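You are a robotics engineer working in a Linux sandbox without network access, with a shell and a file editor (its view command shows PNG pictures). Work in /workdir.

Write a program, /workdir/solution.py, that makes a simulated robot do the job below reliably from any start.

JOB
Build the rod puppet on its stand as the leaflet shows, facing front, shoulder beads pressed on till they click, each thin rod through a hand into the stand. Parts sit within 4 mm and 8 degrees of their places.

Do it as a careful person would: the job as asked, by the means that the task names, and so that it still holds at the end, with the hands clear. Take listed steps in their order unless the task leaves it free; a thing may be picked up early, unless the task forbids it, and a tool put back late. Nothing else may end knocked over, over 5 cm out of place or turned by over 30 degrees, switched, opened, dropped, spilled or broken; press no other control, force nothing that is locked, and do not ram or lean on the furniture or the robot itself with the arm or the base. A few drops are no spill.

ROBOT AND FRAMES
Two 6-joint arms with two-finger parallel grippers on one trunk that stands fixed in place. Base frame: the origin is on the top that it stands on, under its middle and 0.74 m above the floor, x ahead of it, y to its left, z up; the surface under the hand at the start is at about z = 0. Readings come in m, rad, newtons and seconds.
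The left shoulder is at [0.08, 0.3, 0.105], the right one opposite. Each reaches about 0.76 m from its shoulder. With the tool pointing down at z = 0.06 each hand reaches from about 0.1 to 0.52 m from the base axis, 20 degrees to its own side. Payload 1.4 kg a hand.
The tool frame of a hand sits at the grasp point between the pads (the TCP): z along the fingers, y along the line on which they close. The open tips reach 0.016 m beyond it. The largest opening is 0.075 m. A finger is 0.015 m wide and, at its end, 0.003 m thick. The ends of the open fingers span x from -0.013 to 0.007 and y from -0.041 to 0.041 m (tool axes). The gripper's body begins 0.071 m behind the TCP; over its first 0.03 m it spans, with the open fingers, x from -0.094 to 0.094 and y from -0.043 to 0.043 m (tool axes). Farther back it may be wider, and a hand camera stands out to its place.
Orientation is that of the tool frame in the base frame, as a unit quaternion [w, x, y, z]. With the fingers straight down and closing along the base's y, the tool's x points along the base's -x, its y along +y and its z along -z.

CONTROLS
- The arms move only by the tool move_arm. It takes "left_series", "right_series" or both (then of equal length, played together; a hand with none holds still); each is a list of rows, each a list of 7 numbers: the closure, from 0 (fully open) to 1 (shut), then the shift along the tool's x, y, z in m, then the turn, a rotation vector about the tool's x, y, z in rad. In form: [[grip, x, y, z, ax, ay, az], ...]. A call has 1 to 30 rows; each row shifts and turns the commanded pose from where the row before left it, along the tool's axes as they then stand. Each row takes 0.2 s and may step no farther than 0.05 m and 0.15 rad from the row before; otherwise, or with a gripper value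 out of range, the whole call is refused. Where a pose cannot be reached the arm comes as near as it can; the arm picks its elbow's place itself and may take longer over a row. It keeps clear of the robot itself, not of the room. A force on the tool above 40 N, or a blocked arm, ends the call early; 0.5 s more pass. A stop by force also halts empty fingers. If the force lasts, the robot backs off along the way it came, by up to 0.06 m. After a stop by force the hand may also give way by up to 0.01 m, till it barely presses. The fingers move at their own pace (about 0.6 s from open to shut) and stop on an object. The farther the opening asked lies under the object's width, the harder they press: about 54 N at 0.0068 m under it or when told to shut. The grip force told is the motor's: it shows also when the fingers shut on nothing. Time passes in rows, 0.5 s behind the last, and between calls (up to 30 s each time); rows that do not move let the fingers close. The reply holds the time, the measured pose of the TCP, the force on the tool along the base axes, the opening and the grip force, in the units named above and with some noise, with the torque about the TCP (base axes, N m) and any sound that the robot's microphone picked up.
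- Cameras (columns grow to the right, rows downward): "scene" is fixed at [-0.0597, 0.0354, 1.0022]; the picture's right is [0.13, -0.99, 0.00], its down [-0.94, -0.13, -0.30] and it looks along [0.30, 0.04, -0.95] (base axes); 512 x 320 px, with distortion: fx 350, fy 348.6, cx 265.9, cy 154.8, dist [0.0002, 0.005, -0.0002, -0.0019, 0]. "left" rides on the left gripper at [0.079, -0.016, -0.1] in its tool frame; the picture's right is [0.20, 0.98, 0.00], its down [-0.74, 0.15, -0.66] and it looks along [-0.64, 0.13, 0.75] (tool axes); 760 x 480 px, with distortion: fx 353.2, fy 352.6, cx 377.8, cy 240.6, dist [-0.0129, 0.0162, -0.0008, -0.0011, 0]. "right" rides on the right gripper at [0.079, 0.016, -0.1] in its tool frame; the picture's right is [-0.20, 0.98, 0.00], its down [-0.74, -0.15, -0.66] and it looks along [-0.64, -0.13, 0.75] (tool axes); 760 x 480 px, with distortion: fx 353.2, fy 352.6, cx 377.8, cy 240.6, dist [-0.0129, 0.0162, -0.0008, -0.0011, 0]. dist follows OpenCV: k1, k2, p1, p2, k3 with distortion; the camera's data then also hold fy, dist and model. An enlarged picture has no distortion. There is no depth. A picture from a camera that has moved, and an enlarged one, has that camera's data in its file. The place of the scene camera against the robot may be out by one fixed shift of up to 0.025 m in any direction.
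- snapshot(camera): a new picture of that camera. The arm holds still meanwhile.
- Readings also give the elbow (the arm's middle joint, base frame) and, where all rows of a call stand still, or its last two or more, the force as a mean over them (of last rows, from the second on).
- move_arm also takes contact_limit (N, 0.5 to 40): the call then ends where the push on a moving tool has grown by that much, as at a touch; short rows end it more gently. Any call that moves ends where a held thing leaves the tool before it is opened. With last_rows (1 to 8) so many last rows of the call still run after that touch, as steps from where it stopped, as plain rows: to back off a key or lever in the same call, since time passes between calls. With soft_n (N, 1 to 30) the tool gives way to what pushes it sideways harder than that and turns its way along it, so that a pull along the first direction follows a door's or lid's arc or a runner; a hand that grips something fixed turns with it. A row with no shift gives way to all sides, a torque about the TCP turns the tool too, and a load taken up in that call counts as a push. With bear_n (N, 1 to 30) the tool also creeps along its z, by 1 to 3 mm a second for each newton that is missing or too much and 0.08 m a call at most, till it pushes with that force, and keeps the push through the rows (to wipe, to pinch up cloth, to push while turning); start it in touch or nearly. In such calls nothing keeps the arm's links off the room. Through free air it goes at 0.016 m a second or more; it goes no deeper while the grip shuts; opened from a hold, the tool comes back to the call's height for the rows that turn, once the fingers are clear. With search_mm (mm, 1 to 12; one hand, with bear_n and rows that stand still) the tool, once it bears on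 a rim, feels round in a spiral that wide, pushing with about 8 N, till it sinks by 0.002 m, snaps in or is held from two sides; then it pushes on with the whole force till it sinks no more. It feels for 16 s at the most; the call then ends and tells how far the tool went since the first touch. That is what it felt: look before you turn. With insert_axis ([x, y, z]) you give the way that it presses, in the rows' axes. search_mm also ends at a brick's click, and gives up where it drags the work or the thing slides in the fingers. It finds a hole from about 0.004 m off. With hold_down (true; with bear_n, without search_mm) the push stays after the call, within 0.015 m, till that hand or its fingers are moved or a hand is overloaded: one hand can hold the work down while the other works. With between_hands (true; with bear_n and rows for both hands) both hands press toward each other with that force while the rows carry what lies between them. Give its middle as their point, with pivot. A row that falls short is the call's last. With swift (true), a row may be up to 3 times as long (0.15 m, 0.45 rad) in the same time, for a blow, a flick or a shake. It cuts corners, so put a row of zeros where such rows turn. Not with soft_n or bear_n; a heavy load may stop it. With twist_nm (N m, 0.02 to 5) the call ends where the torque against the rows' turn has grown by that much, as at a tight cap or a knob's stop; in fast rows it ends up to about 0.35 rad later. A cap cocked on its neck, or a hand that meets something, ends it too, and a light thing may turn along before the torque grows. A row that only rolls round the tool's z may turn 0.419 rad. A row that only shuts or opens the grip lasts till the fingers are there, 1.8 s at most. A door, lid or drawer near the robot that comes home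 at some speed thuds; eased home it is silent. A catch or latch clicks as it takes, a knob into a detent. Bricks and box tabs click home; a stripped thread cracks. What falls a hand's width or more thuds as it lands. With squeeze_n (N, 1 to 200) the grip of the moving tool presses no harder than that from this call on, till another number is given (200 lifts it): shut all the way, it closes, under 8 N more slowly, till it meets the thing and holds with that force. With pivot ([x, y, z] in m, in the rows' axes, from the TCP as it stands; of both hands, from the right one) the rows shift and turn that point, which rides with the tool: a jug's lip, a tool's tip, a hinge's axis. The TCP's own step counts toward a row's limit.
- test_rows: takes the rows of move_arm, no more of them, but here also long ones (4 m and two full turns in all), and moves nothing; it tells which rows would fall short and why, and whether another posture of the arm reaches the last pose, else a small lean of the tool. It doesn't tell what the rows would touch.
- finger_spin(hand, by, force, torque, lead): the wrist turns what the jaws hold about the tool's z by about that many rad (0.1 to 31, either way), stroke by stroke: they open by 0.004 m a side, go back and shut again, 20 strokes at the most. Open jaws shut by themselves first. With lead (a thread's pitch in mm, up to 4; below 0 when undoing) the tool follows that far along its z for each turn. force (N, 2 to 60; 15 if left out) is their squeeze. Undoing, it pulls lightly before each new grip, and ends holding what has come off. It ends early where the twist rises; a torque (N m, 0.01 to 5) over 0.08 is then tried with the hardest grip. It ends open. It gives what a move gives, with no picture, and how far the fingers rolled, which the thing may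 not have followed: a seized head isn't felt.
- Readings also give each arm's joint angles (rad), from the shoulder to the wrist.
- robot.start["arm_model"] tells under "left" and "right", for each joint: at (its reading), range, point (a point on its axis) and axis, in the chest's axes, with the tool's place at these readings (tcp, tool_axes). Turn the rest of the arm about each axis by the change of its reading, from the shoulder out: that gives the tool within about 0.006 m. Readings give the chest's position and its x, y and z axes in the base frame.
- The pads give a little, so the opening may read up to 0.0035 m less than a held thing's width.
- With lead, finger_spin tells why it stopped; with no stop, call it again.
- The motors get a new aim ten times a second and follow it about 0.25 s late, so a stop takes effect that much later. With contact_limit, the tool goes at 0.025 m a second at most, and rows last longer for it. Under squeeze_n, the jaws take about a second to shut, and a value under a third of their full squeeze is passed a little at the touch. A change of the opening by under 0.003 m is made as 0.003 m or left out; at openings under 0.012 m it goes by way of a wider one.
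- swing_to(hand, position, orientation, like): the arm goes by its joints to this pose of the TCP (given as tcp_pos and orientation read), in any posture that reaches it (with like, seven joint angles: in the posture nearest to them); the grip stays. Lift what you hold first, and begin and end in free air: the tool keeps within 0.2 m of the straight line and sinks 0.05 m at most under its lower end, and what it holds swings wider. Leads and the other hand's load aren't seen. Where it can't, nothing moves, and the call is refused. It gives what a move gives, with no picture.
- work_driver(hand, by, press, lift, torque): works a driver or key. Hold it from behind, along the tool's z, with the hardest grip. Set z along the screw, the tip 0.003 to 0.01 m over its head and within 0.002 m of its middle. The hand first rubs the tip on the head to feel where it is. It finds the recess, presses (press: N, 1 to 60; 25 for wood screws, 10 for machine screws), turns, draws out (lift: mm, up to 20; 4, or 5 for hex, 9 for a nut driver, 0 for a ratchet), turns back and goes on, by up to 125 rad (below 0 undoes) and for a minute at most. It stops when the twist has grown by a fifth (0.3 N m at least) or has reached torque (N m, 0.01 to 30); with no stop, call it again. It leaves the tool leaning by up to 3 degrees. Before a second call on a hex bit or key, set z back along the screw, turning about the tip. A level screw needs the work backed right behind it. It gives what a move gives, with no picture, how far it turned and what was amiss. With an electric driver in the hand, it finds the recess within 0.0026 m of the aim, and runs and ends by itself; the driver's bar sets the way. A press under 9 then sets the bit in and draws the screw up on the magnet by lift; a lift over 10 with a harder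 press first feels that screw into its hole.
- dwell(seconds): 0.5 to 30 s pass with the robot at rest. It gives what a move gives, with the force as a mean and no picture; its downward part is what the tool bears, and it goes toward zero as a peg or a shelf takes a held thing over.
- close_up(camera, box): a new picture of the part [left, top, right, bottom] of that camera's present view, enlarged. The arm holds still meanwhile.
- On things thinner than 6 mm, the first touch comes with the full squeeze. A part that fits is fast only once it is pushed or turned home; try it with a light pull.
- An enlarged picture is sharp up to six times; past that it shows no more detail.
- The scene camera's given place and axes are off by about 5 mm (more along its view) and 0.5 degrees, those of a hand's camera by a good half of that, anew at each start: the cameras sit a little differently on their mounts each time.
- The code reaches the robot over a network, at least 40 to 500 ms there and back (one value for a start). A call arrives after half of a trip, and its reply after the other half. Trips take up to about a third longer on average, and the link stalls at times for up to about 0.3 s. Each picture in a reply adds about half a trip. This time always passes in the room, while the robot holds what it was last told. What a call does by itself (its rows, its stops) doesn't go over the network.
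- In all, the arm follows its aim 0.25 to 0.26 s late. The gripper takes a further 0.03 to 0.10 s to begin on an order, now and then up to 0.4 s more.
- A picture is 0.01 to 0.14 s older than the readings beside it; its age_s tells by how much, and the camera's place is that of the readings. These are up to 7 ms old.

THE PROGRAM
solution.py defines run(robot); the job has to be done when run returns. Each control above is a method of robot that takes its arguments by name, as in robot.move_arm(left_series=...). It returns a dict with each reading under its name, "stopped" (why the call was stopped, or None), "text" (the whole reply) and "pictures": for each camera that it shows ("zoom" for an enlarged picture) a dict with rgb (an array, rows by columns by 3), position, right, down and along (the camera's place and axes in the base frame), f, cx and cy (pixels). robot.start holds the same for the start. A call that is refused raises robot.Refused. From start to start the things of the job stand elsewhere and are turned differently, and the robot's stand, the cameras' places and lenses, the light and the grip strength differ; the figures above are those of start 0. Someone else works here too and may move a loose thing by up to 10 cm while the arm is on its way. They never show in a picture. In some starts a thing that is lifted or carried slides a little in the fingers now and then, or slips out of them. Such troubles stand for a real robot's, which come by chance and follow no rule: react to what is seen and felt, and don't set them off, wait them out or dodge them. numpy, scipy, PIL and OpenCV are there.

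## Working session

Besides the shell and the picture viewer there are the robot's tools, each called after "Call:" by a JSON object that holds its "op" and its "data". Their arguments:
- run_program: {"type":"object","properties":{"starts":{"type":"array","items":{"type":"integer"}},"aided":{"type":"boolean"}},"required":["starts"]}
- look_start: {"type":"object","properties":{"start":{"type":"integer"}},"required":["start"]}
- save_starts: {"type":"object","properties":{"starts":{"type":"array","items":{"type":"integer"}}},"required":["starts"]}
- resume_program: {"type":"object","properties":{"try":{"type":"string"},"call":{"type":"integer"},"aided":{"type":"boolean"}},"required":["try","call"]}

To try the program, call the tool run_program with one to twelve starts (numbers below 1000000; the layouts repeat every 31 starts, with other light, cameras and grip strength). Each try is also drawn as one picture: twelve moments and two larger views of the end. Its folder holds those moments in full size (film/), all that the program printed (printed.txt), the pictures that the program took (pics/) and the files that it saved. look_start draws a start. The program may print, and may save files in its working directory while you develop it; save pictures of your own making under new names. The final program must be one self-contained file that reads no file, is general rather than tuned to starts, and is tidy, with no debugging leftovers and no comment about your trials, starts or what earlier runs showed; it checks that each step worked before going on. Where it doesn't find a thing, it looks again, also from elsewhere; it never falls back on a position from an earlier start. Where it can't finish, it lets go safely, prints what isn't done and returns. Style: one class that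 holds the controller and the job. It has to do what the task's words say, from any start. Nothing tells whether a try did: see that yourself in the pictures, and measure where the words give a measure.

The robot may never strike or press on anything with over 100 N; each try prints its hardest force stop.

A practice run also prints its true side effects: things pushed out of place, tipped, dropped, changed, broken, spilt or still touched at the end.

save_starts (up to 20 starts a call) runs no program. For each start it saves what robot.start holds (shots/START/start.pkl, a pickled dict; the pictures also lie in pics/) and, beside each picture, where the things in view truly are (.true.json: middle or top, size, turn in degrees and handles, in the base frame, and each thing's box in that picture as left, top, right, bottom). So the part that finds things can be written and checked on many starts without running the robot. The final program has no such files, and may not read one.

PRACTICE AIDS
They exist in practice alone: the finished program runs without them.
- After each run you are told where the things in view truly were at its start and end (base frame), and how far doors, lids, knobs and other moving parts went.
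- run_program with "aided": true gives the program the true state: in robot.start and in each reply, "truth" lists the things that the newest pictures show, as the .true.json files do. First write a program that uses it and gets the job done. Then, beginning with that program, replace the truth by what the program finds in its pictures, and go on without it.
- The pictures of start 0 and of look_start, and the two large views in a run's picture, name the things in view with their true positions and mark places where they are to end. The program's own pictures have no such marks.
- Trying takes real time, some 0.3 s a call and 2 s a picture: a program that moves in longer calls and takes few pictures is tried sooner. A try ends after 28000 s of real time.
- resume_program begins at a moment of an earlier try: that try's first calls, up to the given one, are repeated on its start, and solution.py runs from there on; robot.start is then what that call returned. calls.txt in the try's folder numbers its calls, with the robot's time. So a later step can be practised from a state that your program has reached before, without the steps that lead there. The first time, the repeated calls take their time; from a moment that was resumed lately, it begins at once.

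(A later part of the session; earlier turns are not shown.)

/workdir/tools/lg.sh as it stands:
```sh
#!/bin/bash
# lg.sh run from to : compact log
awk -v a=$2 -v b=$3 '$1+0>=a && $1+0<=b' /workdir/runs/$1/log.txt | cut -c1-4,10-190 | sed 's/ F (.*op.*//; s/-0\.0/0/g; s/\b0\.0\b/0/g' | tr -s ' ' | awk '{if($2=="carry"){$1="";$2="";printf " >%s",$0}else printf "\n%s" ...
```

```bash
cd /workdir; tools/lg.sh 023_start16 0 60 | cut -c1-260; tail -1 runs/023_start16/log.txt; tools/lg.sh 023_start23 0 50 | cut -c1-160
```

```text
 45 find stand True ('0.56', '(319 -54 0)')
 45 find rod holder True ('0.63', '(543 -246 0)')
 45 find arm holder True ('0.64', '(415 -260 0)')
 45 find skirt True ('0.58', '(288 214 0)')
 45 find torso True ('0.59', '(125 220 0)')
 45 find head True ('0.55', '(183 120 0)')
 45 find crown True ('0.45', '(217 370 -0)')
 45 find sash True ('0.27', '(280 133 -0)')
 45 find collar False ('0.10', '(-86 47 -0)')
 45 find first bead True ('0.53', '(527 -386 -0)')
 45 find second bead True ('0.27', '(375 -373 -0)')
 50 explore 1 [('left', True), ('left', 0)]
 50 find collar True ('0.61', '(-108 51 -0)')
 50 chest 0.00
 50 ERROR [('look_around', 2311), ('face_torso', 1732)] ValueError('attempt to get argmax of an empty sequence')
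  50  118 ERROR [('look_around', 2311), ('face_torso', 1732)] ValueError('attempt to get argmax of an empty sequence')

 44 find stand False ('0.34', '(289 -186 0)')
 44 explore 1 []
 44 find stand False ('0.34', '(289 -186 0)')
 48 explore 1 [('right', True), ('right', 0)]
 48 find stand True ('0.52', '(296 -182 0)')
 48 find rod holder True ('0.65', '(508 -352 0)')
 48 find arm holder True ('0.71', '(300 -413 0)')
 48 find skirt True ('0.55', '(188 -297 0)')
 48 find torso True ('0.56', '(90 124 0)')
 48 find head True ('0.62', '(-104 29 -0)')
 48 find crown True ('0.40', '(63 -114 0)')
 48 find sash True ('0.38', '(155 -103 -0)')
 48 find collar True ('0.62', '(98 12 -0)')
 48 find first bead True ('0.49', '(527 -503 0)')
 48 find second bead True ('0.30', '(387 -598 0)')
 48 chest 0.00
```

```bash
cd /workdir; tools/lg.sh 023_start23 100 232 | grep -v "find sash\|explore" | cut -c1-230 | head -50; ls runs/023_start23/ov | sed -n 14,30p | tr '\n' ' '; cat tools/ovm.py
```

```text
 102 fit slrl main rod s77/272 d(0 0.3 1.7) r(0.1 -0.2 0)
 102 home main rod top (0 0) h 0 | yaws | true 
 102 === STEP a skirt cpu 44
 108 plan skirt left tilt -59 w39 cost 9.6 at(188 -297 0) 
 114 fit l skirt s80/178 d(1.7 3.2 1.1) r(0 0 0)
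 118 fit l skirt s87/132 d(1.3 1.9 0.9) r(0 0 0.1)
 121 picked op 38.1 off (0.9 0 0.3)
 125 fit l skirt s85/168 d(0.1 1.2 1.3) r(0.6 0.1 0)
 128 fit l main rod s0/0 d(0 0 0) r(0 0 0) skirt s82/191 d(-0.9 1.9 0.6) r(1.2 0.6 0)
 128 SETBACK measure Setback the main rod is not seen
 129 fit l skirt s86/168 d(-1.0 1.9 0.4) r(1.4 0.8 0)
 132 fit l main rod s0/0 d(0 0 0) r(0 0 0) skirt s83/191 d(-0.8 1.5 0.3) r(1.1 0.6 0)
 132 SETBACK measure Setback the main rod is not seen
 133 fit l skirt s87/169 d(-1.0 1.9 0.2) r(1.5 0.8 0)
 136 fit l main rod s0/0 d(0 0 0) r(0 0 0) skirt s83/191 d(-0.7 1.5 0.2) r(1.2 0.6 0)
 136 SETBACK measure Setback the main rod is not seen
 140 fit l skirt s68/169 d(-1.1 -0.6 0.1) r(-0.5 0.8 0)
 140 fit l skirt s68/169 d(-1.5 -0.9 0) r(-0.6 1.1 0) > 6.0 (-1.6 0.5 5.9) > -2.0 (-0.7 1.6 -0.3)
 142 let go
 147 fit l skirt s83/176 d(0.7 0.3 -0.4) r(0 0 0)
 150 plan skirt right tilt -59 w39 cost 6.2 at(299 231 0) 
 156 fit r skirt s85/176 d(2.3 -3.0 0.2) r(0 0 0)
 160 fit r skirt s78/133 d(1.7 -0.8 -0.1) r(0 0 0)
 164 picked op 37.8 off (1.3 0 -0.1)
 168 fit r skirt s75/166 d(1.1 -0.2 1.4) r(-0.4 -0.9 0)
 177 fit rll main rod s60/116 d(1.4 -1.3 0.1) r(-0.5 -0.5 0) skirt s67/561 d(1.6 1.2 2.3) r(-1.1 -1.4 0)
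 177 fit rll main rod s59/116 d(1.4 -1.3 0.1) r(-0.5 -0.5 0) skirt s67/562 d(1.6 1.1 2.4) r(-1.1 -1.4 0)
 177 measured (-0.5 0.5 18.7) tilt (-1.1 0.4) (-0.5 0.5) > 8.0 (-0.8 -1.8 6.7)
 182 fit ll main rod s72/68 d(1.5 -1.6 0.3) r(-0.5 -0.5 0) skirt s71/398 d(0.3 -0.4 -0.9) r(-1.6 -1.4 0)
 182 fit ll main rod s73/68 d(1.4 -1.6 0.3) r(-0.5 -0.5 0) skirt s72/398 d(0.3 -0.4 -0.9) r(-1.6 -1.4 0)
 182 measured (-1.7 -1.1 5.0) tilt (-0.6 1.5) (-0.6 0.5) > 3.0 (-1.5 -1.3 2.7) > 3.0 (1.4 3.6 2.4) > 3.0 (0.2 1.3 3.7) > 3.0 (0.3 0 3.9) > -2.0 (-1.1 -0.4 -3.6) > -7.1 (0.3 1.8 -7.0) > 0 (-1.2 -1.5 -0.2) > 0 (-0.7 -1.4 0) > 0 (-1.
 201 let go
 211 align left (-4.3 -4.7 -1.6)
 211 fit lll skirt s77/525 d(-0.3 0.3 0.3) r(-0.2 -0.2 0)
 211 home skirt top (0 0) h 0 | yaws | true 
 211 === STEP a sash cpu 58
 216 plan sash right tilt -48 w39 cost 5.3 at(155 -103 -0) 
 222 fit r sash s52/260 d(0.3 0.1 0.2) r(0 0 0)
 222 fit r sash s52/260 d(-0.1 0 0.4) r(0 0 0)
 226 fit r sash s0/0 d(0 0 0) r(0 0 0)
 226 fit r sash s0/0 d(0 0 0) r(0 0 0)
 226 SETBACK pick Missing the sash is not where it was
 226 FORGET sash
0136_skirt.jpg 0140_skirt.jpg 0147_skirt.jpg 0156_skirt.jpg 0160_skirt.jpg 0168_skirt.jpg 0177_skirt.jpg 0182_skirt.jpg 0211_skirt.jpg 0222_sash.jpg 0226_sash.jpg 0264_sash.jpg 0268_sash.jpg 0315_sash.jpg 0319_sash.jpg 0362_sash.jpg 0366_sash.jpg "ovm.py cols run:name ... -> tmp/m.jpg"
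import cv2,sys,glob,numpy as np
ims=[cv2.imread(sorted(glob.glob('/workdir/runs/%s/ov/%s*'%tuple(a.split(':'))))[0]) for a in sys.argv[2:]];c=int(sys.argv[1])
w=max(i.shape[1] for i in ims);h=max(i.shape[0] for i in ims);M=np.zeros((h*-(-len(ims)//c),w*c,3),np.uint8)
for k,i in enumerate(ims): M[k//c*h:k//c*h+i.shape[0],k%c*w:k%c*w+i.shape[1]]=i
cv2.imwrite('/workdir/tmp/m.jpg',M)
```

```bash
cd /workdir; wc -l src/*.py; cat solution.py; ls tmp/exp.py; cat tools/build.sh; cat src/a_geometry.py
```

```text
   282 src/a_geometry.py
   130 src/b_parts.py
   208 src/c_fitting.py
   112 src/d_table.py
   114 src/e_finding.py
   134 src/f_arm.py
   145 src/g_planning.py
   132 src/h_choosing.py
  1071 src/k_job.py
  2328 total
import sys;sys.path.insert(0,'/workdir/tools')
from dev import run
#!/bin/bash
# build.sh [out]: concatenates src into one file
python - "${1:-/workdir/tmp/final.py}" <<'P'
import glob,sys
open(sys.argv[1],'w').write('\n\n'.join(open(f).read().strip('\n')+'\n' for f in sorted(glob.glob('/workdir/src/*.py'))))
P
"""Builds the rod puppet. Lengths are in mm and angles in rad; a pose is a 4 x 4 matrix."""
import contextlib
import functools
import itertools
from types import SimpleNamespace as Record

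import cv2
import numpy as np
from scipy import ndimage
from scipy.optimize import least_squares
from scipy.spatial import ConvexHull
from scipy.spatial.transform import Rotation

UP = np.array([0.0, 0.0, 1.0])


# ---------------------------------------------------------------- poses and cameras

def pose(turn=None, place=(0, 0, 0)):
    result = np.eye(4)
    if turn is not None:
        result[:3, :3] = turn
    result[:3, 3] = place
    return result


def rotation(vector):
    return Rotation.from_rotvec(vector).as_matrix()


def shift(place):
    return pose(None, place)


def upright(x, y, yaw, z=0.0):
    return pose(rotation(UP * yaw), (x, y, z))


def yaw_of(frame):
    return np.arctan2(frame[1, 0], frame[0, 0])


def is_upright(frame):
    return frame[2, 2] > 0.95


def invert(frame):
    return np.linalg.inv(frame)


def apply(frame, points):
    return np.asarray(points, float) @ frame[:3, :3].T + frame[:3, 3]


def apply_each(frames, points):
    return points @ frames[:, :3, :3].transpose(0, 2, 1) + frames[:, None, :3, 3]


def to_step(frame):
    """A pose as its shift and its rotation vector."""
    return np.r_[frame[:3, 3], Rotation.from_matrix(frame[:3, :3]).as_rotvec()]


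def from_step(step):
    return pose(rotation(step[3:]), step[:3])


def length(vectors):
    return np.linalg.norm(vectors, axis=-1)


def unit(vectors):
    vectors = np.asarray(vectors, float)
    return vectors / np.maximum(length(vectors), 1e-12)[..., None]


def swing(start, end):
    """The least rotation that takes one direction to another."""
    axis = np.cross(unit(start), unit(end))
    return rotation(unit(axis) * np.arctan2(length(axis), unit(start) @ unit(end)))


def project(view, points):
    local = (np.asarray(points, float) - view.pose[:3, 3]) @ view.pose[:3, :3]
    return view.f * local[..., :2] / np.maximum(local[..., 2:], 1.0) + view.centre


def sight_lines(view, pixels):
    flat = (np.asarray(pixels, float) - view.centre) / view.f
    return unit(np.concatenate([flat, np.ones_like(flat[..., :1])], -1)) @ view.pose[:3, :3].T


def on_level(view, pixels, height=0.0):
    """Where the pixels' lines of sight meet a level plane."""
    lines = sight_lines(view, pixels)
    return view.pose[:3, 3] + lines * (height - view.pose[2, 3]) / np.minimum(lines[..., 2:], -1e-3)


def inside(view, pixels, border=2):
    return np.all((pixels >= border) & (pixels <= np.array(view.size) - 1 - border), -1)


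def sample(image, pixels):
    return cv2.remap(image, np.ascontiguousarray(pixels, np.float32), None, cv2.INTER_LINEAR,
                     borderMode=cv2.BORDER_REPLICATE)


def pinhole(picture):
    """A picture of the robot's as a view without distortion."""
    rgb, f = picture["rgb"], picture["f"]
    centre = np.array([picture["cx"], picture["cy"]])
    if "dist" in picture:
        lens = np.array([[f, 0, centre[0]], [0, picture["fy"], centre[1]], [0, 0, 1]])
        ideal = np.array([[f, 0, centre[0]], [0, f, centre[1]], [0, 0, 1]])
        warp = cv2.initUndistortRectifyMap(lens, np.array(picture["dist"], float), None, ideal,
                                           rgb.shape[1::-1], cv2.CV_32FC1)
        rgb = cv2.remap(rgb, *warp, cv2.INTER_CUBIC, borderMode=cv2.BORDER_REPLICATE)
    axes = Rotation.from_matrix(np.c_[picture["right"], picture["down"], picture["along"]]).as_matrix()
    return Record(rgb=cv2.GaussianBlur(rgb, (0, 0), 0.6), f=f, centre=centre, size=rgb.shape[1::-1],
                  pose=pose(axes, 1000 * np.asarray(picture["position"])))


# ---------------------------------------------------------------- shapes

TABLE, WOOD, GOLD, RED, GREEN, BLUE, WHITE, BLACK, BROWN, BATIK, GREY, BORE = range(12)
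NOTHING = -1


def lathe(profile, at=(0, 0, 0), axis=UP):
    """A turned surface as cones. Profile rows: radius, height, colour up to the next row."""
    axis, cones = unit(axis), []
    for (r0, h0, colour), (r1, h1, *_) in zip(profile, profile[1:]):
        if h1 < h0:
            r0, h0, r1, h1 = r1, h1, r0, h0
        cones.append([*(np.array(at) + h0 * axis), *axis, max(h1 - h0, 0.01), r0, r1, colour])
    return cones


def disc(radius, at, colour):
    return lathe([(radius, 0.02, colour), (0, 0.02)], at)


def limb(start, end, r0, r1, bands):
    """A tapering stick. Bands: how far along it each colour begins."""
    axis = np.subtract(end, start)
    rows = [(r0 + far / length(axis) * (r1 - r0), far, colour) for far, colour in [*bands, (length(axis), None)]]
    return lathe(rows, start, axis)


def ball(at, radius, colour):
    angles = np.linspace(0, np.pi, 7)
    return lathe([(radius * np.sin(a), -radius * np.cos(a), colour) for a in angles], at)


def block(corners, colour):
    """A convex solid, with its faces' planes and its edges."""
    corners = np.array(corners, float)
    hull = ConvexHull(corners)
    edges = [np.intersect1d(hull.simplices[i], hull.simplices[j])
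             for i, neighbours in enumerate(hull.neighbors) for j in neighbours
             if j > i and hull.equations[i, :3] @ hull.equations[j, :3] < 0.999]
    return Record(corners=corners, planes=np.unique(hull.equations.round(5), axis=0),
                  edges=corners[np.array(edges)], colour=colour)


def box(xs, ys, zs, colour):
    return block(list(itertools.product(xs, ys, zs)), colour)


def shape(cones=(), blocks=()):
    cones = np.array(cones, float).reshape(-1, 10)
    base, axis, height, r0, r1 = cones[:, :3], cones[:, 3:6], cones[:, 6], cones[:, 7], cones[:, 8]
    rims = np.unique(np.r_[np.c_[base, axis, r0], np.c_[base + axis * height[:, None], axis, r1]].round(3), axis=0)
    points = np.concatenate([rims[:, :3], *(b.corners for b in blocks)])
    radii = np.r_[rims[:, 6], np.zeros(len(points) - len(rims))]
    middle = (points.min(0) + points.max(0)) / 2
    return Record(base=base, axis=axis, height=height, r0=r0, slope=(r1 - r0) / height,
                  colour=cones[:, 9].astype(int), rims=rims[rims[:, 6] > 0.5], blocks=list(blocks),
                  middle=middle, radius=(length(points - middle) + radii).max())


def hit_shape(form, eye, lines):
    """Depth and colour at which lines from one eye first meet a shape, all in its own frame."""
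    depth, colour = np.full(len(lines), np.inf), np.full(len(lines), NOTHING)
    if len(form.base):
        offset = eye - form.base
        level, climb = (offset * form.axis).sum(1), lines @ form.axis.T
        radius = form.r0 + form.slope * level
        a = 1 - climb ** 2 * (1 + form.slope ** 2)
        b = lines @ offset.T - climb * (level + form.slope * radius)
        c = (offset ** 2).sum(1) - level ** 2 - radius ** 2
        with np.errstate(invalid="ignore", divide="ignore"):
            root = np.sqrt(b * b - a * c)
            depths = np.stack([(-b - root) / a, (-b + root) / a])
            along = level + depths * climb
            depths = np.where((depths > 0) & (along >= 0) & (along <= form.height), depths, np.inf).min(0)
        depth = depths.min(1)
        colour = np.where(np.isfinite(depth), form.colour[depths.argmin(1)], NOTHING)
    for solid in form.blocks:
        rate = lines @ solid.planes[:, :3].T + 1e-12
        crossing = -(solid.planes[:, :3] @ eye + solid.planes[:, 3]) / rate
        enter, leave = np.where(rate < 0, crossing, -np.inf).max(1), np.where(rate > 0, crossing, np.inf).min(1)
        hit = (enter > 0) & (enter < leave) & (enter < depth)
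        depth[hit], colour[hit] = enter[hit], solid.colour
    return depth, colour


def hit_things(things, eye, lines):
    """Depth, colour and index of the thing that each line from the eye meets first."""
    depth = np.full(len(lines), np.inf)
    colour, index = np.full(len(lines), NOTHING), np.full(len(lines), -1)
    for k, thing in enumerate(things):
        towards = apply(thing.pose, thing.shape.middle) - eye
        near = np.flatnonzero(towards @ towards - np.maximum(lines @ towards, 0) ** 2 < thing.shape.radius ** 2)
        if len(near):
            found, paint = hit_shape(thing.shape, apply(invert(thing.pose), eye), lines[near] @ thing.pose[:3, :3])
            first = found < depth[near]
            depth[near[first]], colour[near[first]], index[near[first]] = found[first], paint[first], k
    return depth, colour, index


def gap_to_shape(form, points):
    """Distance from points in a shape's frame to the shape, its cones taken as solid."""
    gap = np.full(len(points), np.inf)
    if len(form.base):
        level = points @ form.axis.T - (form.base * form.axis).sum(1)
        square = (points ** 2).sum(1)[:, None] - 2 * points @ form.base.T + (form.base ** 2).sum(1)
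        radial = np.sqrt(np.maximum(square - level ** 2, 0))
        within = np.clip(level, 0, form.height)
        capped = np.hypot(np.maximum(radial - form.r0 - form.slope * within, 0), level - within)
        foot = np.clip((level + form.slope * (radial - form.r0)) / (1 + form.slope ** 2), 0, form.height)
        gap = np.minimum(capped, np.hypot(radial - form.r0 - form.slope * foot, level - foot)).min(1)
    for solid in form.blocks:
        gap = np.minimum(gap, (points @ solid.planes[:, :3].T + solid.planes[:, 3]).max(1))
    return gap


def line_points(form, eye, spacing):
    """Points and tangents along the rims, edges and side outlines of a shape, in its own frame."""
    points, tangents = [], []
    for rim in form.rims:
        across = swing(UP, rim[3:6])[:, :2].T
        angles = np.linspace(0, 2 * np.pi, int(np.clip(2 * np.pi * rim[6] / spacing, 12, 72)), endpoint=False)
        points.append(rim[:3] + rim[6] * np.c_[np.cos(angles), np.sin(angles)] @ across)
        tangents.append(np.c_[-np.sin(angles), np.cos(angles)] @ across)
    straight = [edge for solid in form.blocks for edge in solid.edges]
    creases = len(straight)
    for base, axis, height, r0, slope in zip(form.base, form.axis, form.height, form.r0, form.slope):
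        level = (eye - base) @ axis
        out = eye - base - level * axis
        cosine = (r0 + slope * level) / max(length(out), 1e-6)
        if abs(cosine) < 1 and height > 0.3 * spacing:
            ahead, aside = unit(out), np.cross(axis, unit(out))
            for sine in np.sqrt(1 - cosine ** 2) * np.array([-1, 1]):
                spoke = cosine * ahead + sine * aside
                straight.append((base + r0 * spoke, base + height * axis + (r0 + slope * height) * spoke))
    sharp = [np.zeros(len(p), bool) for p in points]
    for k, (start, end) in enumerate(straight):
        count = int(np.clip(round(length(end - start) / spacing), 1, 40))
        points.append(start + np.outer((np.arange(count) + 0.5) / count, end - start))
        tangents.append(np.tile(unit(end - start), (count, 1)))
        sharp.append(np.full(count, k < creases))
    return np.concatenate(points), np.concatenate(tangents), np.concatenate(sharp)


def visible_edges(thing, view, others):
    """The edges of a thing that a view should show: points, normals and the colours on their two sides."""
    eye = view.pose[:3, 3]
    spacing = max(1.2, 2.5 * length(apply(thing.pose, thing.shape.middle) - eye) / view.f)
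    points, tangents, sharp = line_points(thing.shape, apply(invert(thing.pose), eye), spacing)
    points, tangents = apply(thing.pose, points), tangents @ thing.pose[:3, :3].T
    shown = inside(view, project(view, points), 4)
    points, tangents, sharp = points[shown], tangents[shown], sharp[shown]
    normals = unit(np.cross(points - eye, tangents))
    lines = unit(np.r_[points - 0.03 * normals, points + 0.03 * normals] - eye)
    depth, colour, index = (a.reshape(2, -1) for a in hit_things([thing, *others], eye, lines))
    behind = np.minimum(depth - length(points - eye), 1e3)
    own = ((index == 0) & (behind < 3)).any(0)
    open_to_view = (behind > np.where(index == 0, -3, -0.3)).all(0)
    marked = (colour[0] != colour[1]) | (np.abs(behind[0] - behind[1]) > 6) | (sharp & (np.abs(behind) < 0.3).all(0))
    keep = own & open_to_view & marked
    return Record(points=points[keep], normals=normals[keep], colours=colour[:, keep])ls: cannot access 'tmp/exp.py': No such file or directory
```

```bash
cd /workdir; cat src/b_parts.py src/d_table.py
```

```text
# ---------------------------------------------------------------- the things of the job

# Each colour's shades: redness, blueness and brightness (see tones), then their deviations.
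SHADES = {
    TABLE: [(0.01, 0.00, -0.07, 0.05, 0.05, 0.24)],
    WOOD: [(-0.16, -0.03, 0.53, 0.04, 0.04, 0.20), (-0.19, -0.12, 0.54, 0.05, 0.15, 0.20),
           (-0.09, -0.16, -0.02, 0.05, 0.10, 0.25), (-0.08, -0.32, -0.1, 0.05, 0.08, 0.25)],
    GOLD: [(0.08, -0.74, -0.19, 0.05, 0.08, 0.22), (-0.02, -0.59, 0.03, 0.05, 0.09, 0.19),
           (-0.10, -0.51, 0.34, 0.04, 0.07, 0.20), (-0.16, -0.33, 0.65, 0.06, 0.11, 0.24)],
    RED: [(0.66, -0.09, -0.99, 0.10, 0.12, 0.28), (0.50, 0.10, -0.57, 0.11, 0.10, 0.22),
          (0.30, 0.25, 0.01, 0.11, 0.05, 0.22)],
    GREEN: [(-0.49, -0.21, -0.80, 0.11, 0.07, 0.19), (-0.71, -0.05, -0.05, 0.09, 0.09, 0.30)],
    BLUE: [(-0.23, 0.42, -0.74, 0.09, 0.11, 0.29), (-0.47, 0.58, -0.37, 0.07, 0.06, 0.38)],
    WHITE: [(-0.20, 0.08, 0.18, 0.05, 0.05, 0.28), (-0.26, 0.16, 0.69, 0.04, 0.05, 0.22)],
    BLACK: [(-0.09, 0.11, -1.08, 0.10, 0.09, 0.28)],
    BROWN: [(0.06, -0.08, -0.63, 0.04, 0.05, 0.24), (-0.03, 0.03, -0.27, 0.05, 0.06, 0.19),
            (0.12, -0.15, -1.15, 0.07, 0.10, 0.25)],
    BATIK: [(0.15, -0.22, -0.93, 0.04, 0.07, 0.18), (0.05, -0.08, -0.75, 0.06, 0.07, 0.18),
            (-0.21, 0.12, 0.12, 0.05, 0.05, 0.21), (-0.08, 0.02, -0.27, 0.04, 0.05, 0.18)],
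    GREY: [(-0.29, 0.25, -0.15, 0.06, 0.08, 0.40), (-0.15, 0.10, -0.7, 0.07, 0.09, 0.30)],
    BORE: [(-0.12, 0.06, -1.20, 0.11, 0.30, 0.48), (-0.86, -0.18, -0.95, 0.06, 0.08, 0.35),
           (0.12, -0.05, -1.6, 0.08, 0.12, 0.30)],
}

# Each thing's origin is at the foot of its axis; z is up and x is its front.
STAND_TOP = 26
SOCKET_FLOOR = 6
HAND_HOLES = {"red arm": (45.3, -40.5, STAND_TOP), "blue arm": (45.3, 40.5, STAND_TOP)}
ROD_HOLES = {"main rod": (-5, -75, SOCKET_FLOOR), "first thin rod": (-5, 0, SOCKET_FLOOR),
             "second thin rod": (-5, 70, SOCKET_FLOOR)}
POSTS = {arm: (-12, 40 * side, 72) for arm, side in (("red arm", -1), ("blue arm", 1))}
SHOULDERS = {arm: (0, 29 * side, 32) for arm, side in (("red arm", -1), ("blue arm", 1))}
HAND_RING = np.array([45.6, 10.1, -36.4])
PIN = [(3.0, 0, WOOD), (3.0, 19.7, WOOD), (2.0, 21.2, WOOD), (0, 21.5)]
SLEEVE = [(3.3, 0, GOLD), (7.7, 0, GOLD), (7.8, 11.6, GOLD), (6.8, 13.2, GOLD), (3.3, 13.2, BORE), (3.3, 0)]
BEAD = [(0, 0, RED), (5.5, 0, RED), (7.0, 2.1, RED), (7.2, 10.7, RED), (6.4, 11.9, GOLD), (3.2, 15, GOLD), (0, 15)]
TORSO = (lathe([(6.3, 0, GREEN), (11, 0, GREEN), (11, 50, GREEN), (6.3, 50, BORE), (6.3, 0)])
         + [c for side in (-1, 1) for c in
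            lathe([(12.0, 0, GREEN), (11.9, 9.8, GREEN), (14.4, 30.1, GREEN), (14.3, 42.8, GREEN), (10.5, 49.9)], (0, 3.8 * side, 0))
            + disc(4, (0, 10.4 * side, 49.8), GREEN) + [c for x in (-5, 5) for c in disc(3.6, (x, 8.7 * side, 49.8), GREEN)]
            + limb((0, 16 * side, 26.9), (0, 26 * side, 27.1), 5.0, 5.5, [(0, GREEN)])
            + lathe([(0, 21, GOLD), (4.6, 22.7, GOLD), (7.8, 28, GOLD), (7.7, 32, GOLD), (3.0, 32)], (0, 29 * side, 0))])


def puppet_arm(side, cuff):
    shoulder, elbow, hand = (0, 14.0 * side, 2.9), (-2.5, 17.1 * side, -36.0), HAND_RING * [1, side, 1] - 9.5 * UP
    return shape(lathe(SLEEVE)
                 + limb((0, 7 * side, 8.3), shoulder, 4.2, 5.7, [(0, WHITE)]) + ball(shoulder, 5.8, WHITE)
                 + limb(shoulder, elbow, 5.2, 4.0, [(0, WHITE), (13.9, cuff), (23.7, WHITE)]) + ball(elbow, 4.6, WHITE)
                 + limb(elbow, (40, 10.9 * side, -41.9), 4.4, 3.0, [(0, WHITE), (21.0, cuff), (37.5, WHITE)])
                 + lathe([(3.6, 0, WHITE), (5.9, 0, WHITE), (6.8, 1.6, WHITE), (6.8, 7.5, WHITE), (5.5, 9.8, WHITE),
                          (3.6, 9.4, WHITE), (3.6, 0)], hand)
                 + ball((52.8, 10.0 * side, -41.4), 4.3, WHITE))


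SHAPES = {
    "stand": shape(
        disc(6.3, (0, 0, STAND_TOP), BORE) + [c for at in HAND_HOLES.values() for c in disc(3.0, at, BORE)],
        [box((-45, 68), (-70, 70), (0, STAND_TOP), BROWN),
         box((-11.5, 11.5), (70, 92), (0, 3), GREY), box((-11.5, 11.5), (-92, -70), (0, 3), GREY)]),
    "leaflet": shape([], [block([(x, y, z) for x, z in ((0, 0), (-186, 266), (-194, 266), (-194, 0)) for y in (-210, 210)], NOTHING)]),
    "rod holder": shape([c for at, radius in zip(ROD_HOLES.values(), (6.3, 3, 3)) for c in disc(radius, at + 20 * UP, BORE)],
                        [box((-35, 35), (-110, 110), (0, 26), WOOD)]),
    "arm holder": shape(
        [c for x, y, z in POSTS.values() for c in lathe([(7.5, 15, WOOD), (7.5, z, WOOD), (2.4, z, WOOD), (2.4, 84, WOOD), (0, 84)], (x, y, 0))],
        [box((-30, 30), (-85, 85), (0, 15.1), WOOD)]),
    "main rod": shape(lathe([(0, 0, WOOD), (4.5, 0, WOOD), (6, 2.7, WOOD), (6, 187.3, WOOD), (4.5, 190, WOOD), (0, 190)])),
    "thin rod": shape(lathe([(0, 0, WOOD), (1.5, 0, WOOD), (2.5, 2, WOOD), (2.5, 110, BROWN), (6.0, 112.5, BROWN), (6.0, 124.2, BROWN),
                             (3.1, 128, BROWN), (0, 128)])),
    "skirt": shape(lathe([(6.3, 0, WOOD), (28.4, 0, BATIK), (23.3, 39, BATIK), (17.6, 78, WOOD), (6.3, 78, BORE), (6.3, 0)])),
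    "sash": shape(lathe([(7.3, 0, RED), (18.0, 0, RED), (19.7, 1.6, RED), (19.9, 2.7, GOLD), (20, 4.3, RED),
                         (20, 9.7, GOLD), (19.9, 11.3, RED), (19.7, 12.4, RED), (18.0, 14, RED),
                         (7.3, 14, BORE), (6.4, 13, BORE), (6.4, 1, BORE), (7.3, 0)])),
    "torso": shape(TORSO + [c for at in SHOULDERS.values() for c in lathe(PIN, at)]),
    "beaded torso": shape(TORSO + [c for at in SHOULDERS.values() for c in lathe(SLEEVE, at) + lathe(BEAD, at + 13.5 * UP)]),
    "red arm": puppet_arm(-1, RED),
    "blue arm": puppet_arm(1, BLUE),
    "bead": shape(lathe(BEAD)),
    "collar": shape(lathe([(6.3, 0, BLUE), (17.2, 0, BLUE), (17.0, 9.0, GOLD), (9.3, 12, GOLD), (6.3, 12, BORE), (6.3, 0)])),
    "head": shape(
        lathe([(0, 0, WHITE), (11.9, 0, WHITE), (10.7, 14.0, WHITE), (11, 20)])
        + lathe([(9.2, 14, WHITE), (14.3, 20, WHITE), (16.5, 28, WHITE), (17.0, 38, WHITE), (15.2, 51)], (3.3, 0, 0))
        + [c for side in (-1, 1) for c in
           lathe([(16.4, 47.7, GOLD), (19.4, 54, GOLD), (19.1, 58.9, GOLD), (0, 60.0)], (2.4 * side, 0, 0))]
        + lathe([(5.0, 59, WOOD), (5.0, 69.2, WOOD), (3.7, 72, WOOD), (0, 72)])
        + lathe([(7.1, 17, BLACK), (14.0, 24, BLACK), (17.7, 34, BLACK), (16.9, 44, BLACK), (15.7, 51)], (-7.6, 0, 0))
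        + limb((17.8, 0, 42), (26.2, 0, 31.4), 1.9, 2.5, [(0, WHITE)]) + ball((26.6, 0, 31.0), 2.6, WHITE)
        + limb((-23.0, 0, 32.0), (-30.2, 0, 44.5), 6.5, 4.8, [(0, BLACK)]) + ball((-30.2, 0, 44.7), 4.7, BLACK)
        + limb((-29.6, 0, 44.6), (-24.8, 0, 53.4), 4.5, 2.6, [(0, BLACK)])
        + [c for side in (-1, 1) for c in
           lathe([(0, 25.3, GOLD), (5.7, 31, GOLD), (6.9, 38, GOLD), (6.0, 45, GOLD), (0, 49.0)], (-3.3, 15.2 * side, 0))]),
    "crown": shape(lathe([(0, 0, GOLD), (18.1, 0, GOLD), (18.6, 12.2, GOLD), (15.5, 16.0, RED),
                          (16.2, 22.1, RED), (14.6, 24.5, GOLD), (8.9, 32.1, GOLD), (4.1, 36.0, GOLD), (5.7, 38.0, GOLD), (2.0, 42, GOLD), (0, 42)])),
}
ROUND = {"main rod", "thin rod", "skirt", "sash", "bead", "collar", "crown"}

# The walls, and the back of the table with its tins, as seen from the stand, which is screwed to the table.
SURROUNDINGS = [box((-500, -395), (-1500, 700), (0, 1500), NOTHING), box((-500, 1000), (595, 700), (0, 1500), NOTHING),
                box((-400, -240), (260, 600), (0, 56), NOTHING)]
LEAFLET_FOOT = (-187, -3, 0)
WORK_LOW, WORK_HIGH = np.array([-320, -580]), np.array([400, 580])


def seated(kind, parent, seat, depth, above=None):
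    return Record(kind=kind, parent=parent, seat=np.array(seat, float), depth=depth, above=above or parent)


# The parts in the leaflet's order: what each goes on, where it sits on that, how deep it slides to get there,
# and which part it then lies just above.
STEPS = {
    "main rod": seated("main rod", "stand", (0, 0, SOCKET_FLOOR), 20),
    "skirt": seated("skirt", "main rod", (0, 0, 20), 170, "stand"),
    "sash": seated("sash", "main rod", (0, 0, 98), 92, "skirt"),
    "torso": seated("torso", "main rod", (0, 0, 112), 78, "sash"),
    "red arm": seated("red arm", "torso", SHOULDERS["red arm"], 21.5),
    "blue arm": seated("blue arm", "torso", SHOULDERS["blue arm"], 21.5),
    "first bead": seated("bead", "torso", SHOULDERS["red arm"] + 13.5 * UP, 8, "red arm"),
    "second bead": seated("bead", "torso", SHOULDERS["blue arm"] + 13.5 * UP, 8, "blue arm"),
    "collar": seated("collar", "main rod", (0, 0, 162), 28, "torso"),
    "head": seated("head", "main rod", (0, 0, 174), 16, "collar"),
    "crown": seated("crown", "head", (0, 0, 60), 12),
    "first thin rod": seated("thin rod", "stand", HAND_HOLES["red arm"] - 20 * UP, 20, "red arm"),
    "second thin rod": seated("thin rod", "stand", HAND_HOLES["blue arm"] - 20 * UP, 20, "blue arm"),
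}
HOLDERS = {"rod holder": ROD_HOLES, "arm holder": POSTS}
HOLDER_OF = {name: holder for holder, parts in HOLDERS.items() for name in parts}


def thing_at(kind, frame, doubt=None):
    return Record(kind=kind, shape=SHAPES[kind], pose=frame, doubt=doubt, support=0.0, shown=0)
# ---------------------------------------------------------------- the table's grain as a map

MAP_LOW, MAP_SIZE = np.array([-250, -850]), np.array([1150, 1700])


def table_colour(views):
    """The logarithm of the table's colour in one camera: the commonest reddish brown that it sees."""
    pixels = np.concatenate([view.rgb[::6, ::6].reshape(-1, 3) for view in views]).astype(float) + 8
    redness = np.log(pixels[:, 0] / pixels[:, 1])
    reddish = np.percentile(redness, 92)
    return np.log(np.median(pixels[np.abs(redness - reddish + 0.04) < 0.09], 0)).astype(np.float32)


def pixel_grid(view, step):
    return np.stack(np.meshgrid(*(np.arange(step / 2 - 0.5, size, step) for size in view.size)), -1)


def likeness(view, pixels, colour):
    return LIKENESS[colour, tone_cells(tones(view, pixels))]


def table_grain(view, steepness):
    """The grain of the bare table in a view, seen from straight above at one cell to the mm, and where it is valid."""
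    grid = pixel_grid(view, 4)
    tone, lines = tones(view, grid), sight_lines(view, grid)
    bare = (np.abs(tone[..., :2]) < 0.14).all(-1) & (np.abs(tone[..., 2] + 0.3) < 0.9) & (lines[..., 2] < -steepness)
    bare = ndimage.median_filter(bare, 3)
    if bare.sum() < 50:
        return None
    cells = np.clip(on_level(view, grid[bare])[:, :2] - MAP_LOW, 0, MAP_SIZE).astype(int)
    low, size = cells.min(0), np.ptp(cells, axis=0)
    if size.min() < 40:
        return None
    lens = np.array([[view.f, 0, view.centre[0]], [0, view.f, view.centre[1]], [0, 0, 1]])
    warp = lens @ invert(view.pose)[:3] @ np.c_[[0, 1, 0, 0], [1, 0, 0, 0], [*(low + MAP_LOW), 0, 1]]
    level, valid = (cv2.warpPerspective(image, warp, tuple(size[::-1].tolist()), flags=cv2.WARP_INVERSE_MAP | cv2.INTER_LINEAR)
                    for image in (np.log(view.rgb[..., 1] + np.float32(8)), cv2.resize(bare.astype(np.float32), view.size)))
    valid = (valid > 0.8).astype(np.float32)
    fine, coarse = (cv2.GaussianBlur(level * valid, (0, 0), s) / (cv2.GaussianBlur(valid, (0, 0), s) + 1e-6) for s in (0.8, 5))
    return Record(grain=np.clip(fine - coarse, -0.08, 0.08) * valid, valid=valid > 0, low=low,
                  window=tuple(slice(a, a + n) for a, n in zip(low, size)))


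def extend_map(chart, view, steepness):
    seen = table_grain(view, steepness)
    if seen:
        np.copyto(chart[seen.window], seen.grain, where=chart[seen.window] == 0)


def match_grain(view, chart, reach, half=16):
    """Pixels of the view and the places on the map whose grain they show."""
    seen, pixels, places = table_grain(view, 0.36), [], []
    if not seen:
        return np.zeros((0, 2)), np.zeros((0, 3))
    whole = cv2.blur((seen.valid & (chart[seen.window] != 0)).astype(np.float32), (2 * half + 1,) * 2,
                     borderType=cv2.BORDER_CONSTANT) > 0.98
    cells = np.unique((on_level(view, pixel_grid(view, 36 if reach > 10 else 22)).reshape(-1, 3)[:, :2] - MAP_LOW) // 14, axis=0)
    cells = 14 * cells.astype(int)
    wide = half + reach
    cells = cells[np.all((cells >= np.maximum(seen.low, wide)) & (cells < np.minimum(seen.low + whole.shape, MAP_SIZE - wide)), 1)]
    for cell in cells[whole[tuple((cells - seen.low).T)]]:
        (i, j), (k, m) = cell, cell - seen.low
        scores = cv2.matchTemplate(chart[i - wide:i + wide + 1, j - wide:j + wide + 1],
                                   seen.grain[k - half:k + half + 1, m - half:m + half + 1], cv2.TM_CCOEFF_NORMED)
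        a, b = np.unravel_index(scores.argmax(), scores.shape)
        top = scores[max(a - 1, 0):a + 2, max(b - 1, 0):b + 2]
        if top.shape != (3, 3) or top[1, 1] < 0.55:
            continue
        mixed = (top[0, 2] + top[2, 0] - top[0, 0] - top[2, 2]) / 4
        bend = np.array([[2 * top[1, 1] - top[0, 1] - top[2, 1], mixed], [mixed, 2 * top[1, 1] - top[1, 0] - top[1, 2]]])
        if np.linalg.eigvalsh(bend)[0] > 0.01:
            between = np.linalg.solve(bend, [top[2, 1] - top[0, 1], top[1, 2] - top[1, 0]]) / 2
            pixels.append(project(view, [*(cell + MAP_LOW), 0]))
            places.append([*(cell + MAP_LOW + (a, b) - reach + between), 0])
    return np.reshape(pixels, (-1, 2)), np.reshape(places, (-1, 3))


def solve_view(view, prior, spread):
    """Sets a view's pose, and its doubt, from its matches with the map. Gives the matches' errors in pixels."""
    def errors(step):
        view.pose = prior @ from_step(step)
        return (project(view, view.places) - view.pixels).ravel()

    step, belief = to_step(invert(prior) @ view.pose), np.linalg.inv(doubt_of(spread, 0.3 * spread))
    for width in (8, 3, 1.2, 0.7, 0.7):
        gaps = errors(step)
        slopes = np.array([errors(step + 1e-5 * unit_step) - gaps for unit_step in np.eye(6)]) / 1e-5
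        weighted = slopes * np.repeat(1 / (1 + (length(gaps.reshape(-1, 2)) / width) ** 2) ** 2, 2) / 0.4 ** 2
        view.doubt = np.linalg.inv(belief + weighted @ slopes.T)
        step = step - view.doubt @ (belief @ step + weighted @ gaps)
    return errors(step).reshape(-1, 2)


def locate_view(view, chart, reaches):
    """Corrects the pose of a hand camera's view by the table's grain. Tells whether that worked."""
    prior = view.pose
    for reach in reaches:
        view.pixels, view.places = match_grain(view, chart, reach)
        if len(view.pixels) >= 8:
            flat = on_level(view, view.pixels)[:, :2]
            agreed = cv2.findHomography(flat, view.places[:, :2], cv2.RANSAC, 0.7 + reach / 25)[1][:, 0] > 0
            view.pixels, view.places = view.pixels[agreed], view.places[agreed]
        if len(view.pixels) >= 8 and reach > 10:
            start = view.pose
            def errors(step):
                view.pose = start @ from_step(step)
                return np.r_[(project(view, view.places) - view.pixels).ravel(), step[:3] / 10]
            errors(least_squares(errors, np.zeros(6)).x)
        if len(view.pixels) < 8 or (length(solve_view(view, prior, reaches[0] / 5)) < 0.8 + reach / 25).sum() < 8:
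            view.pose = prior
            return False
    return True
```

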